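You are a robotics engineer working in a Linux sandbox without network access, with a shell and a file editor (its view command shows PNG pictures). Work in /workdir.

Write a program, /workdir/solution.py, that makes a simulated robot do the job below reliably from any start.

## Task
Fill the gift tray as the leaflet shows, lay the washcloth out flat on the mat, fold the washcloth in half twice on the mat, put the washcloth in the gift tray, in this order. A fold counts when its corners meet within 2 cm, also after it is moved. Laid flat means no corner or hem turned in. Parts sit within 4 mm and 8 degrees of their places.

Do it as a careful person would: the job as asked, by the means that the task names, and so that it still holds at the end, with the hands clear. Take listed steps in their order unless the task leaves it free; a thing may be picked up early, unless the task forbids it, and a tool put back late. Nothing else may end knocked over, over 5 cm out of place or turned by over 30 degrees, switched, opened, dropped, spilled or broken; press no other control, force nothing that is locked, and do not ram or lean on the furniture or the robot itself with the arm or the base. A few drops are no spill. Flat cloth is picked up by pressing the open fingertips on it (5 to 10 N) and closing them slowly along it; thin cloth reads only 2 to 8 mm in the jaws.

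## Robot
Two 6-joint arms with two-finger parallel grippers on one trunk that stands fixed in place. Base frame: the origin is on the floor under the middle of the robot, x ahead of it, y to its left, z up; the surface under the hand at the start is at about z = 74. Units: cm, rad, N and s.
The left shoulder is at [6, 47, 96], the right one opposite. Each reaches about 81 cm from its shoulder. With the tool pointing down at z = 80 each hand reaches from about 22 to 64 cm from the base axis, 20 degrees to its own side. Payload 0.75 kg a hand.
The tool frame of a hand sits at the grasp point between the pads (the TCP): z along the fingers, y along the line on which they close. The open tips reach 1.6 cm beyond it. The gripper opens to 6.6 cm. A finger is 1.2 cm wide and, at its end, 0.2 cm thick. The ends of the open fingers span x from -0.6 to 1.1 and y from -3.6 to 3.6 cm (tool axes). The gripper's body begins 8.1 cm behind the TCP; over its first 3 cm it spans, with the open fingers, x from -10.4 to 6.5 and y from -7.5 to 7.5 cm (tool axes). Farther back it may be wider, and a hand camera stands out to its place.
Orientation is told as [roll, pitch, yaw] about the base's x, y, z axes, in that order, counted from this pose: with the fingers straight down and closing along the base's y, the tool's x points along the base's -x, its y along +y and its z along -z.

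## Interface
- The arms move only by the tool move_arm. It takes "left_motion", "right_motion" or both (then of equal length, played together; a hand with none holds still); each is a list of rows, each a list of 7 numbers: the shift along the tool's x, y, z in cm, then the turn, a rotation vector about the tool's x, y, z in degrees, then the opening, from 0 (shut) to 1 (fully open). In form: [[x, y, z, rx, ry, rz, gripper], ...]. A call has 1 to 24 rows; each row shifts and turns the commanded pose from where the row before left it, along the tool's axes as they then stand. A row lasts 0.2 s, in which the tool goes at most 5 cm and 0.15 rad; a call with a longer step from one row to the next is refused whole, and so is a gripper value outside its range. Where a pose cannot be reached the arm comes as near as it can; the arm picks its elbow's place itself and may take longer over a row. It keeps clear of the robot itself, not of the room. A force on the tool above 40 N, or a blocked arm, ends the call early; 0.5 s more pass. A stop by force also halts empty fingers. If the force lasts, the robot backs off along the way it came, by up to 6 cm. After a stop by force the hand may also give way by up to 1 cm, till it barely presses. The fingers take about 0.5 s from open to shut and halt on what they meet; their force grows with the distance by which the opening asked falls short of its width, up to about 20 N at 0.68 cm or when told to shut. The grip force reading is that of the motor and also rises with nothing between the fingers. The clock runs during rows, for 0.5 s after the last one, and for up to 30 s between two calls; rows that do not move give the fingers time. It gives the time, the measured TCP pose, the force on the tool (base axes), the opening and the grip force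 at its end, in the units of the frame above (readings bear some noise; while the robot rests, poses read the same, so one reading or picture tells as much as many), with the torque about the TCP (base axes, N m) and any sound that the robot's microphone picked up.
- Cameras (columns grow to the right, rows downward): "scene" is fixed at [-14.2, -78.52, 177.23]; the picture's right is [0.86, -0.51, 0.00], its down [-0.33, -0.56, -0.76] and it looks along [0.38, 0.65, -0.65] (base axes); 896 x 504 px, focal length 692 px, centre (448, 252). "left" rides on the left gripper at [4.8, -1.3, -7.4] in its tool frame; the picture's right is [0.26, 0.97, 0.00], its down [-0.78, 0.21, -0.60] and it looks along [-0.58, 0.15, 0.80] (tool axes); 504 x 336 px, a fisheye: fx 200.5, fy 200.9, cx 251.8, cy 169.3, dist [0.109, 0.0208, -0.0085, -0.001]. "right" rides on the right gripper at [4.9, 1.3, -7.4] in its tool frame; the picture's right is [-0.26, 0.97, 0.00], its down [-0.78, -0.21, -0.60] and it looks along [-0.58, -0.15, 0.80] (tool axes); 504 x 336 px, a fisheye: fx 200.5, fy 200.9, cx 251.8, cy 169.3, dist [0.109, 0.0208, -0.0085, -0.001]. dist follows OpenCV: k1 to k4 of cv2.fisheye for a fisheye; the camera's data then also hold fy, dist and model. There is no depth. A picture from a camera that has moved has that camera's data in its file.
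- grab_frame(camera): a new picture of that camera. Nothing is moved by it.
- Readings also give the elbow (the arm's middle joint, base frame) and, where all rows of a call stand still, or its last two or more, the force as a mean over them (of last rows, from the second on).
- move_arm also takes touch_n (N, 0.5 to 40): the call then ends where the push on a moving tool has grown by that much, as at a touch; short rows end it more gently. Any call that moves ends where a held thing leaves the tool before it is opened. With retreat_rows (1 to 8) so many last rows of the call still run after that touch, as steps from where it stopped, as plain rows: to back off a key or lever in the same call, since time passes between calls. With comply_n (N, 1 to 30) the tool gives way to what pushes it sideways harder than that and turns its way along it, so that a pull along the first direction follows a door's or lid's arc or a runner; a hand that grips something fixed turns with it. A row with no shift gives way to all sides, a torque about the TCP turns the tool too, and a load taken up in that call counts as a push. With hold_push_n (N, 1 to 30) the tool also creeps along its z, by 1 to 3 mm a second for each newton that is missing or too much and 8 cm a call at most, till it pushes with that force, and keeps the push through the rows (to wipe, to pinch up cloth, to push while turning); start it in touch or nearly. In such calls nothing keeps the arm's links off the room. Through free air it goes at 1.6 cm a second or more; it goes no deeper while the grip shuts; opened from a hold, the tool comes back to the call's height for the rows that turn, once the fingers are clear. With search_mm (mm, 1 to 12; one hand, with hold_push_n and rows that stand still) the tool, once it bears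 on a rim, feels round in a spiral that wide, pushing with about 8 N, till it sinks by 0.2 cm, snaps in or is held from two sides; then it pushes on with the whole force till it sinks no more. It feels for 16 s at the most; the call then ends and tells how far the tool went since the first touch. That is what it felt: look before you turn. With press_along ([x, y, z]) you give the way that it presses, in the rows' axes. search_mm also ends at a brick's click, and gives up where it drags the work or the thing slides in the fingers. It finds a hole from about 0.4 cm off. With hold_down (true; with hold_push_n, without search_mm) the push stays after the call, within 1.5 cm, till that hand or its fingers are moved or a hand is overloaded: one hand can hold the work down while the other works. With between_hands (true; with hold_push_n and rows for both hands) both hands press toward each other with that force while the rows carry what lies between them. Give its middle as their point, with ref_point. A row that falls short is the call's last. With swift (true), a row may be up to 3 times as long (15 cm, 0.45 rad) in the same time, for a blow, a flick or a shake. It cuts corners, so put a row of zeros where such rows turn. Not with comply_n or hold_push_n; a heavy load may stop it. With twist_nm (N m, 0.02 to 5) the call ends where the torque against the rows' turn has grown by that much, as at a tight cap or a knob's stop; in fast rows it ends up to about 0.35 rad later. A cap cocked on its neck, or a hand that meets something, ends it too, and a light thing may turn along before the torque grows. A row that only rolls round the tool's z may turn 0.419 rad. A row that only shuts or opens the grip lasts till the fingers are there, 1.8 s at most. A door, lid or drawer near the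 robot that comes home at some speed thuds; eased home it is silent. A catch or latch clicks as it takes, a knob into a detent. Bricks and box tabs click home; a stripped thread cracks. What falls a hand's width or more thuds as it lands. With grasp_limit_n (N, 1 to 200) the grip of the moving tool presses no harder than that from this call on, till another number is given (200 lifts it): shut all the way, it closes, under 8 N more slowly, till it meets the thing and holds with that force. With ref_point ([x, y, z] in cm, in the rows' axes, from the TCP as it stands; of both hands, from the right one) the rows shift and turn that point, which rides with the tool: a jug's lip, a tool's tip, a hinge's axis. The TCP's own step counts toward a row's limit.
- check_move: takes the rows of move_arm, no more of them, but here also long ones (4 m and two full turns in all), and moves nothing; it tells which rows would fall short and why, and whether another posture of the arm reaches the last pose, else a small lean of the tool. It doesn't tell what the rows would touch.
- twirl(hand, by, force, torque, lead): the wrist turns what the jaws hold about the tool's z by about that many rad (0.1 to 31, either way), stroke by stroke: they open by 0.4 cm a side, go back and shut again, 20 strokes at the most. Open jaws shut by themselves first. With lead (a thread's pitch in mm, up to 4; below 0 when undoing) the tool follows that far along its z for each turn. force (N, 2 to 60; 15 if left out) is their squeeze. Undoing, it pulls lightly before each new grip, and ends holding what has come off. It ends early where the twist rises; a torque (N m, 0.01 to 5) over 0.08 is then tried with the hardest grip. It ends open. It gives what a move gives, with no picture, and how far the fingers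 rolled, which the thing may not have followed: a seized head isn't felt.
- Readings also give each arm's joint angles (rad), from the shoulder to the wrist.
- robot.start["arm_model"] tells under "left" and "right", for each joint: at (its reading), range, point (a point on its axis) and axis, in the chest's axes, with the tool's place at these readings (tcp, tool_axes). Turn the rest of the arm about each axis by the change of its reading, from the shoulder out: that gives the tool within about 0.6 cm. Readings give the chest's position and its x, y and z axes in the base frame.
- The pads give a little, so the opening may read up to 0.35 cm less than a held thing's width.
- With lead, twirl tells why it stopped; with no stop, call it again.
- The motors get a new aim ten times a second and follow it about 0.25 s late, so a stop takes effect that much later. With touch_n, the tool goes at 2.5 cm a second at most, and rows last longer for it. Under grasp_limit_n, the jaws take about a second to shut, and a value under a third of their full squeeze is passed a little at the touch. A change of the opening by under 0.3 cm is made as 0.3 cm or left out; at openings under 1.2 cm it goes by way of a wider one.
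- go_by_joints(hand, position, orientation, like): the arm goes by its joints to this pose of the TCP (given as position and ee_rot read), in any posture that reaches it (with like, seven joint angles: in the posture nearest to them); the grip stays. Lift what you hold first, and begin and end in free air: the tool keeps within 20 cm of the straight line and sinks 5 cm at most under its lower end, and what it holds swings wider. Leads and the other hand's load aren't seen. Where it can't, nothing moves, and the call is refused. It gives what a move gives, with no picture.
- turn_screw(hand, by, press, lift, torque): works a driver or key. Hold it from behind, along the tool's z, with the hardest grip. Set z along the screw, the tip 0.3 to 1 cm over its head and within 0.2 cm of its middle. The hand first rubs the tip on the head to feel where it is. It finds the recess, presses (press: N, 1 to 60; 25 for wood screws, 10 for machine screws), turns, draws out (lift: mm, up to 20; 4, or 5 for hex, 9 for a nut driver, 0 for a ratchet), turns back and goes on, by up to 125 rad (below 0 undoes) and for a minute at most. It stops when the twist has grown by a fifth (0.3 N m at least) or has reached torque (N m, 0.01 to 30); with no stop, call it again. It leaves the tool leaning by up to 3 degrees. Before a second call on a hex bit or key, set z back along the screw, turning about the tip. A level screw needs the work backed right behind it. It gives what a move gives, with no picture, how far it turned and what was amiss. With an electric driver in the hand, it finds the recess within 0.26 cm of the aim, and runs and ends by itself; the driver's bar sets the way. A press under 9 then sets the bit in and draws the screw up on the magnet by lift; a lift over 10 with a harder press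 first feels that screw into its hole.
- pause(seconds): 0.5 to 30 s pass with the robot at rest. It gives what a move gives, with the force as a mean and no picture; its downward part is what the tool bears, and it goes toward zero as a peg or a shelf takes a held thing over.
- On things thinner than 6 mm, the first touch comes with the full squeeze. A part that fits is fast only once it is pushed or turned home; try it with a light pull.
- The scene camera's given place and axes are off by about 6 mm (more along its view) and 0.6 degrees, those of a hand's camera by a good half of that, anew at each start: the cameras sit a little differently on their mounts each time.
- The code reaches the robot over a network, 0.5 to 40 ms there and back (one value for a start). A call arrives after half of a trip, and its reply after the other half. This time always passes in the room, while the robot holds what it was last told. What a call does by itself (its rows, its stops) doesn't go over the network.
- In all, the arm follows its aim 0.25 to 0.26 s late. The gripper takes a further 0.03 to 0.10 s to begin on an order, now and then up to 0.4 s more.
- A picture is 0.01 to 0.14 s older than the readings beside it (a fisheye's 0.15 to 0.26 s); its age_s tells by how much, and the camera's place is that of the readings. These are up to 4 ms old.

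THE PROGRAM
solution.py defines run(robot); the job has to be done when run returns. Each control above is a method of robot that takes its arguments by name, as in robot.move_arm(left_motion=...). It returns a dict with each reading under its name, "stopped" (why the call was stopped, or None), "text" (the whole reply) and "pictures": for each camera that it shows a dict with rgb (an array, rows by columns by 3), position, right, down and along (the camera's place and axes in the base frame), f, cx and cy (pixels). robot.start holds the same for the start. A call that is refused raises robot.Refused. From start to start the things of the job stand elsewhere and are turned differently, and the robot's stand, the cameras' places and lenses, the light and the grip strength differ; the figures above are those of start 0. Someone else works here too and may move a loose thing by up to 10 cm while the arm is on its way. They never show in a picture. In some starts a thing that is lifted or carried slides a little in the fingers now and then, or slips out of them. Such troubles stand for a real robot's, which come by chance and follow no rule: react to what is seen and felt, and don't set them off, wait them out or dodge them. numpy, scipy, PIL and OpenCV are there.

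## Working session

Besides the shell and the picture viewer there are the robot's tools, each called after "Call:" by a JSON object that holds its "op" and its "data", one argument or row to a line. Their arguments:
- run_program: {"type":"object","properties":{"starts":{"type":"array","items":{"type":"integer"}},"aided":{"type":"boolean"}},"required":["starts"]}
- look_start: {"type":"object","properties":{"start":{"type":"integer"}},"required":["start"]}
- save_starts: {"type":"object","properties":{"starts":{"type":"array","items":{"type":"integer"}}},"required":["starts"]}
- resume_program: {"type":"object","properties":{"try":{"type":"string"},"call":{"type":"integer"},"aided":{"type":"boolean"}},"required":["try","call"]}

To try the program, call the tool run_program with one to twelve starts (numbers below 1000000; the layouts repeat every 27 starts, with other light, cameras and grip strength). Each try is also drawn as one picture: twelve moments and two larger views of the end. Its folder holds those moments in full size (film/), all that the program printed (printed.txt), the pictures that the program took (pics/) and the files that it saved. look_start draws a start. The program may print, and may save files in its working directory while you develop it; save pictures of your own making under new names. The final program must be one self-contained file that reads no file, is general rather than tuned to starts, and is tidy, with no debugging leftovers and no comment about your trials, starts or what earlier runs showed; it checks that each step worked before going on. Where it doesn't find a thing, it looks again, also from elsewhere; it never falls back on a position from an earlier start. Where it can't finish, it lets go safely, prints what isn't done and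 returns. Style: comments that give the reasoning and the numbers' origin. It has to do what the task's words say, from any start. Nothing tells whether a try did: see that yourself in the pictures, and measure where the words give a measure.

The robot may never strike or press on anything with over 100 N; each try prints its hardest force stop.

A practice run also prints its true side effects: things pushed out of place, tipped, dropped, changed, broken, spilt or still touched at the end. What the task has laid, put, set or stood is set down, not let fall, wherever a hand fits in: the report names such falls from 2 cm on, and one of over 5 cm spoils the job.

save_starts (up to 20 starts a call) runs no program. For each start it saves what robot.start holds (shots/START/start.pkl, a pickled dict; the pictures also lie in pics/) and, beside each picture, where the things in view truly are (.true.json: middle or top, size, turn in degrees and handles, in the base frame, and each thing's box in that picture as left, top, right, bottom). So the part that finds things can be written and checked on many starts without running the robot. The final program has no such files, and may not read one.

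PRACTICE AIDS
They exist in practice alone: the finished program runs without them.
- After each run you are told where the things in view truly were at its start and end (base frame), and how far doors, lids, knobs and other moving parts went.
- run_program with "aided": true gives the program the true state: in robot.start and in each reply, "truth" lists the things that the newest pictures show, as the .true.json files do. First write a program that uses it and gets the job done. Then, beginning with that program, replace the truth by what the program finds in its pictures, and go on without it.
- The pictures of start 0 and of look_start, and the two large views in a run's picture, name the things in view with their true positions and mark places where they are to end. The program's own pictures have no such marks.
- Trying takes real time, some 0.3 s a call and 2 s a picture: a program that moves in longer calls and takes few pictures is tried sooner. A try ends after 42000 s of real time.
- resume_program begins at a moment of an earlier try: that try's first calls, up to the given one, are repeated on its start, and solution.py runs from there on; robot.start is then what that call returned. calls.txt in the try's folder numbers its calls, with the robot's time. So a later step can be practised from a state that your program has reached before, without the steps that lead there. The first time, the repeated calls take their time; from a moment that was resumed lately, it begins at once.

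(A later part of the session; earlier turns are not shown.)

```bash
cd /workdir; wc -l src/*.py dev/*.py | tail -80
```

```text
    48 dev/explib.py
    33 dev/fing.py
    69 dev/geo.py
    18 dev/jt.py
    30 dev/lay.py
    16 dev/lay2.py
    22 dev/lay_fit.py
    64 dev/layers.py
    41 dev/log.py
    33 dev/meas.py
    15 dev/mkres.py
    30 dev/mock.py
    10 dev/mont.py
    14 dev/mv.py
   208 dev/old_i_fold_020.py
   193 dev/old_i_fold_023.py
    13 dev/ov.py
    23 dev/p1.py
    34 dev/r1.py
    33 dev/r2.py
    57 dev/rd.py
    27 dev/res.py
    10 dev/s.py
    13 dev/sheet.py
    10 dev/show.py
     1 dev/state.py
    19 dev/sw.py
    31 dev/t_ask.py
    14 dev/t_balm.py
    10 dev/t_cal.py
     6 dev/t_call.py
    12 dev/t_carry.py
    11 dev/t_cu.py
    10 dev/t_dat.py
    21 dev/t_e10.py
    30 dev/t_e11.py
    31 dev/t_e12.py
    20 dev/t_e13.py
    27 dev/t_ev.py
    26 dev/t_f1.py
    17 dev/t_f2.py
    29 dev/t_f3.py
    11 dev/t_fallen.py
    14 dev/t_fallen2.py
     8 dev/t_film.py
    12 dev/t_find.py
     8 dev/t_flat.py
    10 dev/t_hang.py
    21 dev/t_lay0.py
    15 dev/t_lay1.py
    23 dev/t_lmc.py
    16 dev/t_mat.py
    16 dev/t_mc.py
    56 dev/t_mock10.py
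    57 dev/t_mock11.py
    59 dev/t_mock12.py
    73 dev/t_mock13.py
    17 dev/t_mock5.py
    52 dev/t_mock7.py
    42 dev/t_mock8.py
    51 dev/t_mock9.py
    20 dev/t_mockr.py
    21 dev/t_nud.py
    14 dev/t_out.py
     4 dev/t_pics.py
    12 dev/t_pk.py
    25 dev/t_plan.py
    13 dev/t_real13.py
    24 dev/t_refit.py
    20 dev/t_slips.py
    14 dev/t_stock.py
    10 dev/t_stop.py
    15 dev/t_sup.py
    21 dev/t_traylay.py
    19 dev/t_zoom.py
    18 dev/t_zoom2.py
     8 dev/truth.py
     9 dev/tt.py
    42 dev/xc.py
  6224 total
```

```bash
cd /workdir; cat src/a_core.py
```

```text
import copy
import itertools

import cv2
import numpy as np
from scipy.ndimage import gaussian_filter1d, minimum_filter1d
from scipy.optimize import least_squares
from scipy.spatial.distance import cdist

TABLE = 74.0      # height of the table top; all heights are calibrated to it
TIP = 1.6         # the fingertips reach this far beyond the TCP
TIPS = np.array([0.4, 0.0, TIP])   # the middle between their ends, in the tool frame
FULL_OPEN = 6.6   # widest opening of the jaws
AHEAD, UP = np.array([1.0, 0.0, 0.0]), np.array([0.0, 0.0, 1.0])
DOWN_AXES = np.diag([-1.0, 1.0, -1.0])   # tool axes at roll = pitch = yaw = 0


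class Trouble(Exception):
    """A step did not work; the text says which."""


class Lost(Trouble):
    """A move, a grasp or a placing failed in a way that is worth another try."""


# ---------------------------------------------------------------------------
# Poses (4 x 4 matrices, cm; angles named yaw or tilt are in degrees)
# ---------------------------------------------------------------------------

def rot(vector):
    return cv2.Rodrigues(np.array(vector, float))[0]


def rotvec(R):
    axis = np.array([R[2, 1] - R[1, 2], R[0, 2] - R[2, 0], R[1, 0] - R[0, 1]]) / 2
    sin, cos = np.linalg.norm(axis), (np.trace(R) - 1) / 2
    if cos < -0.9:
        return cv2.Rodrigues(np.ascontiguousarray(R))[0].ravel()
    return axis * (np.arctan2(sin, cos) / sin if sin > 1e-12 else 1.0)


def pose(position=(0, 0, 0), R=None):
    M = np.eye(4)
    M[:3, 3] = position
    if R is not None:
        M[:3, :3] = R
    return M


def spin(yaw):
    return rot(UP * np.radians(yaw))


def upright(x, y, z, yaw):
    return pose((x, y, z), spin(yaw))


def yaw_of(M):
    return bearing(M[:2, 0])


def bearing(v):
    return np.degrees(np.arctan2(v[1], v[0]))


def heading(yaw):
    return spin(yaw)[:, 0]


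def wrap(angle, period=360.0):
    return (angle + period / 2) % period - period / 2


def unit(v):
    return v / np.maximum(np.linalg.norm(v, axis=-1, keepdims=True), 1e-9)


def norm(v):
    return np.linalg.norm(v, axis=-1)


def inv(M):
    return pose(-M[:3, :3].T @ M[:3, 3], M[:3, :3].T)


def apply(M, points):
    return np.asarray(points, float) @ M[:3, :3].T + M[:3, 3]


def from_six(v):
    return pose(v[:3], rot(v[3:]))


def to_six(M):
    return np.r_[M[:3, 3], rotvec(M[:3, :3])]


def shifted(M, by):
    return pose(M[:3, 3] + by, M[:3, :3])


def raised(M, height):
    return shifted(M, UP * height)


def orthonormal(R):
    u, _, vt = np.linalg.svd(R)
    return u @ vt


def camera_pose(picture):
    axes = np.c_[picture["right"], picture["down"], picture["along"]]
    return pose(picture["position"], orthonormal(axes))


# ---------------------------------------------------------------------------
# Arms
# ---------------------------------------------------------------------------

JOINTS = [0, 1, 3, 4, 5, 6]   # the third of the seven readings is a dummy
HAND_LENGTH = 20.0            # wrist centre to TCP, from the arm model
WRIST_REACH = 59.3            # upper arm 30.6 + forearm 30, less a bend of the elbow
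ELBOW_LIMIT = 2.47            # the arm silently stays short of bends over about 2.53 rad
# Friction and gravity leave each joint this far from its aim (rad) after a move
# up (1) or down (-1) its range. They are first values; each arm refines them.
JOINT_LAG = {1: (-0.006, 0.002, 0.0, -0.005, -0.004, -0.008), -1: (0.006, 0.022, 0.02, 0.005, 0.006, 0.008)}
# The robot keeps these corners of the hand (fingers, rail, camera, back; tool
# axes) off its base plate. They and the limits come from check_move's answers.
HAND_CORNERS = np.array([[x, side * y, z] for side in (1, -1) for x, y, z in (
    (1.5, 3.6, 1.6), (2.2, 4.9, -1.0), (-1.6, 4.9, -1.0), (3.3, 7.4, -4.2), (-3.4, 7.4, -4.2), (6.6, 1.5, -6.4),
    (-9.8, 2.0, -9.5))])
PLATE_FRONT, PLATE_TOP = 18.7, 84.5


class Arm:
    """Kinematics and state of one arm.

    The readings come from the motors and are off by constant joint offsets.
    `nominal` maps joints to the pose that the robot reports and is commanded
    in; `true` maps them to where the hand really is, once calibrated.
    """

    def __init__(self, name, start):
        model = start["arm_model"][name]
        chest = np.array(start["chest position"])
        self.name = name
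        self.side = 1 if name == "left" else -1
        self.rest = np.array(model["at"])[JOINTS]
        self.range = np.array(model["range"])[JOINTS]
        self.points = np.array(model["point"])[JOINTS] + chest
        self.axes = unit(np.array(model["axis"])[JOINTS])
        self.home = pose(model["tcp"] + chest, orthonormal(np.array(model["tool_axes"]).T))
        self.shoulder = self.points[1]
        self.errors = np.zeros(18)   # joint offsets, camera mount, arm base
        self.lag = {way: np.array(lag) for way, lag in JOINT_LAG.items()}
        self.opening, self.view = 1.0, None
        self.read(start)
        self.lose_aim()
        self.mounts = [to_six(inv(self.nominal(self.q)) @ camera_pose(start["pictures"][name]))]

    def read(self, reply):
        roll, pitch, yaw = reply[self.name + "_ee_rot"]
        R = rot([0, 0, yaw]) @ rot([0, pitch, 0]) @ rot([roll, 0, 0]) @ DOWN_AXES
        # The pose is told to 0.1 mm, the joints only to 1 mrad: refine them.
        joints = np.array(reply[self.name + "_joint angles"])[JOINTS]
        self.q = self.invert(pose(reply[self.name + "_position"], R), joints)
        self.force = np.array(reply[self.name + "_contact_force"])
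        self.width = reply[self.name + "_gripper_width"]
        self.squeeze = reply[self.name + "_gripper_force"]

    def chain(self, q):
        """Tool pose and its Jacobian by the product of the joints' turns."""
        M, axes, points = np.eye(4), [], []
        for axis, point, angle in zip(self.axes, self.points, q - self.rest):
            axes.append(M[:3, :3] @ axis)
            points.append(apply(M, point))
            R = rot(axis * angle)
            M = M @ pose(point - R @ point, R)
        M = M @ self.home
        return M, np.vstack([np.cross(axes, M[:3, 3] - np.array(points)).T, np.array(axes).T])

    def nominal(self, q):
        return self.chain(q)[0]

    def invert(self, target, q):
        """Damped Newton steps from q to the joints of a nominal pose."""
        scale = np.r_[1, 1, 1, [HAND_LENGTH] * 3]
        for _ in range(40):
            M, J = self.chain(q)
            miss = scale * np.r_[target[:3, 3] - M[:3, 3], rotvec(target[:3, :3] @ M[:3, :3].T)]
            if np.abs(miss).max() < 1e-3:
                break
            J = J * scale[:, None]
            step = np.linalg.solve(J.T @ J + 0.05 * np.eye(6), J.T @ miss)
            q = q + step / max(1.0, np.abs(step).max() / 0.4)
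        return q

    def base(self, errors):
        return pose(self.shoulder) @ from_six(errors[12:]) @ pose(-self.shoulder)

    def true(self, q, errors=None):
        errors = self.errors if errors is None else errors
        return self.base(errors) @ self.nominal(q + errors[:6])

    def mount(self, errors=None):
        """True pose of the camera in the tool frame."""
        errors = self.errors if errors is None else errors
        return from_six(errors[6:12]) @ self.told_mount()

    def told_mount(self):
        return from_six(np.mean(self.mounts, axis=0))

    @property
    def tool(self):
        return self.true(self.q)

    pose = tool

    def solve(self, target, reach=WRIST_REACH):
        """Joints (elbow up, wrist unflipped) for a true pose, or None."""
        target = inv(self.base(self.errors)) @ target
        wrist = target[:3, 3] - HAND_LENGTH * target[:3, 2] - self.shoulder
        if norm(wrist) > reach:
            return None
        azimuth = np.radians(bearing(wrist))
        q = np.array([azimuth * self.axes[0, 2], 0.3, 1.4, 0.0, 1.2, 0.0])
        sideways = self.nominal(q)[:3, :2].T @ target[:3, 0]
        q[5] = np.arctan2(sideways[1], sideways[0]) * np.sign(self.axes[5] @ self.home[:3, 2])
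        q = self.invert(target, q)
        if norm(to_six(inv(self.nominal(q)) @ target)) > 0.02:
            return None
        q = q - self.errors[:6]
        q[5] = wrap(q[5], 2 * np.pi)
        inside = (q > self.range[:, 0] + 0.05) & (q < self.range[:, 1] - 0.05)
        # A nearly straight wrist would make the forearm spin: keep it bent.
        return q if inside.all() and q[4] > 0.15 and abs(q[3]) < 1.4 else None

    def meets_plate(self, M):
        x, y, z = apply(M, HAND_CORNERS).T
        # The arms' own feet stand on the plate and are taller.
        wall = np.where(np.abs(np.abs(y) - abs(self.shoulder[1])) < 12, PLATE_TOP + 6, PLATE_TOP)
        return ((x < PLATE_FRONT) & (z < wall)).any()

    def can(self, *poses):
        """Whether the arm reaches all these poses with some room to spare."""
        for M in poses:
            q = None if self.meets_plate(M) else self.solve(M, WRIST_REACH - 0.5)
            if q is None or q[2] > ELBOW_LIMIT:
                return False
        return True

    def azimuth(self, point):
        return bearing(np.asarray(point)[:2] - self.shoulder[:2])

    def hand(self, point, yaw, tilt=0.0, lean=None, held=(0, 0, 0)):
        """Tool pose with its point `held` at a place: fingers down and the camera
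        looking along yaw, then tilted so that the fingers point toward the
        direction lean (away from the shoulder, if none is given)."""
        lean = self.azimuth(point) if lean is None else lean
        R = rot(np.radians(tilt) * heading(lean - 90)) @ spin(yaw) @ DOWN_AXES
        return pose(np.array(point) - R @ held, R)

    def leaning(self, M, held=(0, 0, 0)):
        """A pose, tilted about a point of the tool as far as the arm needs to reach it."""
        point = apply(M, held)
        for tilt in np.radians(np.arange(0, 70, 2)):
            R = rot(tilt * heading(self.azimuth(point) - 90)) @ M[:3, :3]
            if norm(point - R @ held - HAND_LENGTH * R[:, 2] - self.shoulder) < WRIST_REACH - 1.5:
                break
        return pose(point - R @ held, R)

    def reaching(self, point, yaw, tilt=0.0, held=(0, 0, 0)):
        return self.leaning(self.hand(point, yaw, tilt, None, held), held)

    def viewing(self, point, distance, yaw, tilt=0.0, ahead=8.0):
        """A pose from which the camera sees a point so many degrees ahead of the
        fingers' direction. The fingers leave -8 to 18 degrees free."""
        for more in range(int(tilt), 75, 3):
            M = self.hand(point, yaw, more)
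            sight = rot([0, -np.radians(ahead), 0])[:, 2]
            M[:3, 3] = point - M[:3, :3] @ (distance * sight + self.mount()[:3, 3])
            if self.can(M):
                return M
        return None

    def lose_aim(self):
        """Rows count from the robot's aim, which is unknown at first and after a
        stop or a push. The next long free move shows it again."""
        self.aim, self.lost_aim = self.q - (self.lag[1] + self.lag[-1]) / 2, True

    def aim_for(self, q, q_from):
        """The aim that friction turns into the joints q, coming from q_from."""
        ways = [q - q_from > 0.002, q - q_from < -0.002]
        return q - np.select(ways, [self.lag[1], self.lag[-1]], self.q - self.aim)

    def learn(self, turned):
        """After a free move, joints that slid show their lag, or else the aim."""
        slid = np.abs(turned) > 0.03
        surplus = (self.q - self.aim - np.where(turned > 0, self.lag[1], self.lag[-1])) * slid
        if self.lost_aim or np.abs(surplus).max() > 0.04:
            self.aim, self.lost_aim = self.aim + surplus, slid.sum() < 5
        else:
            for way in self.lag:
                self.lag[way] += 0.25 * surplus * (np.sign(turned) == way)


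def eased(count):
    """Shares of a path after each of so many rows, slower at both ends."""
    middle = np.arange(count) + 0.5
    steps = np.minimum(1.0, np.minimum(middle, count - middle) / 1.5)
    return np.cumsum(steps) / steps.sum()


class Body:
    """Both arms: motion, grip and pictures."""

    def __init__(self, robot):
        self.robot = robot
        self.left, self.right = self.arms = [Arm(name, robot.start) for name in ("left", "right")]
        self.moved = False
        self.table_colour = {}

    def call(self, control, **arguments):
        try:
            reply = getattr(self.robot, control)(**arguments)
        except self.robot.Refused as refusal:
            raise Trouble(f"{control} was refused: {refusal}") from None
        for arm in self.arms:
            arm.read(reply)
        self.moved = control != "pause"
        return reply

    def pause(self, seconds=0.5):
        self.call("pause", seconds=seconds)

    @staticmethod
    def line(arm, start, end, count):
        """Rows for a straight way of the TCP. The orientation follows the
        joints, so that the wrist turns the way that its range allows."""
        first, last = arm.nominal(start), arm.nominal(end)
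        rows, before = [], first
        for share in eased(count):
            M = arm.nominal(start + share * (end - start))
            M[:3, 3] = first[:3, 3] + share * (last[:3, 3] - first[:3, 3])
            rows.append(to_six(inv(before) @ M))
            before = M
        return np.array(rows)

    def play(self, aims, speed=20.0, openings=None, **options):
        """Runs the arms together through their lists of aims; False if stopped."""
        rows = {arm: [] for arm in aims}
        for leg in range(len(next(iter(aims.values())))):
            for count in itertools.count(1):
                lines = [self.line(arm, ([arm.aim] + way)[leg], way[leg], count) for arm, way in aims.items()]
                steps = np.vstack(lines)
                # A row lasts 0.2 s and may turn by 0.15 rad.
                if norm(steps[:, :3]).max() <= speed * 0.2 and norm(steps[:, 3:]).max() <= 0.145:
                    break
            for arm, steps in zip(aims, lines):
                rows[arm].extend(steps)
        for arm, way in aims.items():
            if openings and arm in openings:
                arm.opening = float(np.clip(openings[arm] / FULL_OPEN, 0, 1))
            rows[arm] = [[*map(float, row[:3]), *map(float, np.degrees(row[3:])), arm.opening]
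                         for row in rows[arm]]
            arm.aim = way[-1]
        for first in range(0, len(rows[arm]), 24):
            motions = {arm.name + "_motion": rows[arm][first:first + 24] for arm in aims}
            reply = self.call("move_arm", **motions, **options)
            if reply["stopped"] or "out of reach" in reply["text"]:
                for arm in aims:
                    arm.lose_aim()
                return False
        return True

    def move_both(self, paths, speed=20.0, openings=None, free=True, **options):
        """Moves hands through lists of true poses; False if stopped on the way.
        `free` says that nothing but a light load acts on the hands at the end."""
        aims, last_start = {}, {}
        for arm, path in paths.items():
            joints = [arm.solve(M, WRIST_REACH + 0.7) for M in path]
            if any(q is None for q in joints):
                raise Lost(f"the {arm.name} hand cannot reach {path[-1][:3, 3].round()}")
            aims[arm] = [arm.aim_for(q, before) for q, before in zip(joints, [arm.q] + joints)]
            last_start[arm] = ([arm.q] + joints)[-2]
        arrived = self.play(aims, speed, openings, **options)
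        if arrived and free:
            for arm in paths:
                arm.learn(arm.q - last_start[arm])
        return arrived

    def move(self, arm, *path, speed=20.0, opening=None, **options):
        return self.move_both({arm: path}, speed, None if opening is None else {arm: opening}, **options)

    def creep(self, arm, target, point=(0, 0, 0), within=0.12, tries=3):
        """Corrects a pose in free air till a point of the tool is where the target
        has it. Every move scatters by about 1 mm, so less is a matter of luck."""
        def miss():
            return norm((apply(arm.tool, point) - apply(target, point)) * (1, 1, 0.5))

        for _ in range(tries):
            if miss() < within:
                break
            self.move(arm, target, speed=5.0)
        return miss()

    def push(self, arm, force, rows, opening=None, **options):
        """Presses straight down with a force for so many rows; then, if an
        opening is given, the jaws go to it while the push lasts."""
        motion = [[0.0] * 6 + [arm.opening]] * rows
        if opening is not None:
            arm.opening = opening / FULL_OPEN
            motion += [[0.0] * 6 + [arm.opening]] * 2
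        reply = self.call("move_arm", **{arm.name + "_motion": motion}, hold_push_n=force,
                          press_along=(-arm.tool[2, :3]).tolist(), **options)
        arm.lose_aim()
        return reply

    def grip(self, arms, opening, limit=200):
        """Sets the jaws of one or two hands; the second row lets them settle."""
        arms = arms if isinstance(arms, (list, tuple)) else [arms]
        for arm in arms:
            arm.opening = float(np.clip(opening / FULL_OPEN, 0, 1))
        motions = {arm.name + "_motion": [[0.0] * 6 + [arm.opening]] * 2 for arm in arms}
        self.call("move_arm", **motions, grasp_limit_n=limit)

    def look(self, arm):
        """A picture from a hand, with the calibrated pose of its camera."""
        if self.moved:
            self.pause()   # pictures are 0.26 s old, and the arm trails by as much
        picture = self.robot.grab_frame(camera=arm.name)["pictures"][arm.name]
        told = camera_pose(picture)
        if len(arm.mounts) < 6:
            arm.mounts.append(to_six(inv(arm.nominal(arm.q)) @ told))
        arm.q = arm.invert(told @ inv(arm.told_mount()), arm.q)
        view = View(picture, arm.tool @ arm.mount(), arm)
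        if arm.name not in self.table_colour:
            self.table_colour[arm.name] = view.find_table_colour()
        view.balance(self.table_colour[arm.name])
        arm.view = view
        return view
```

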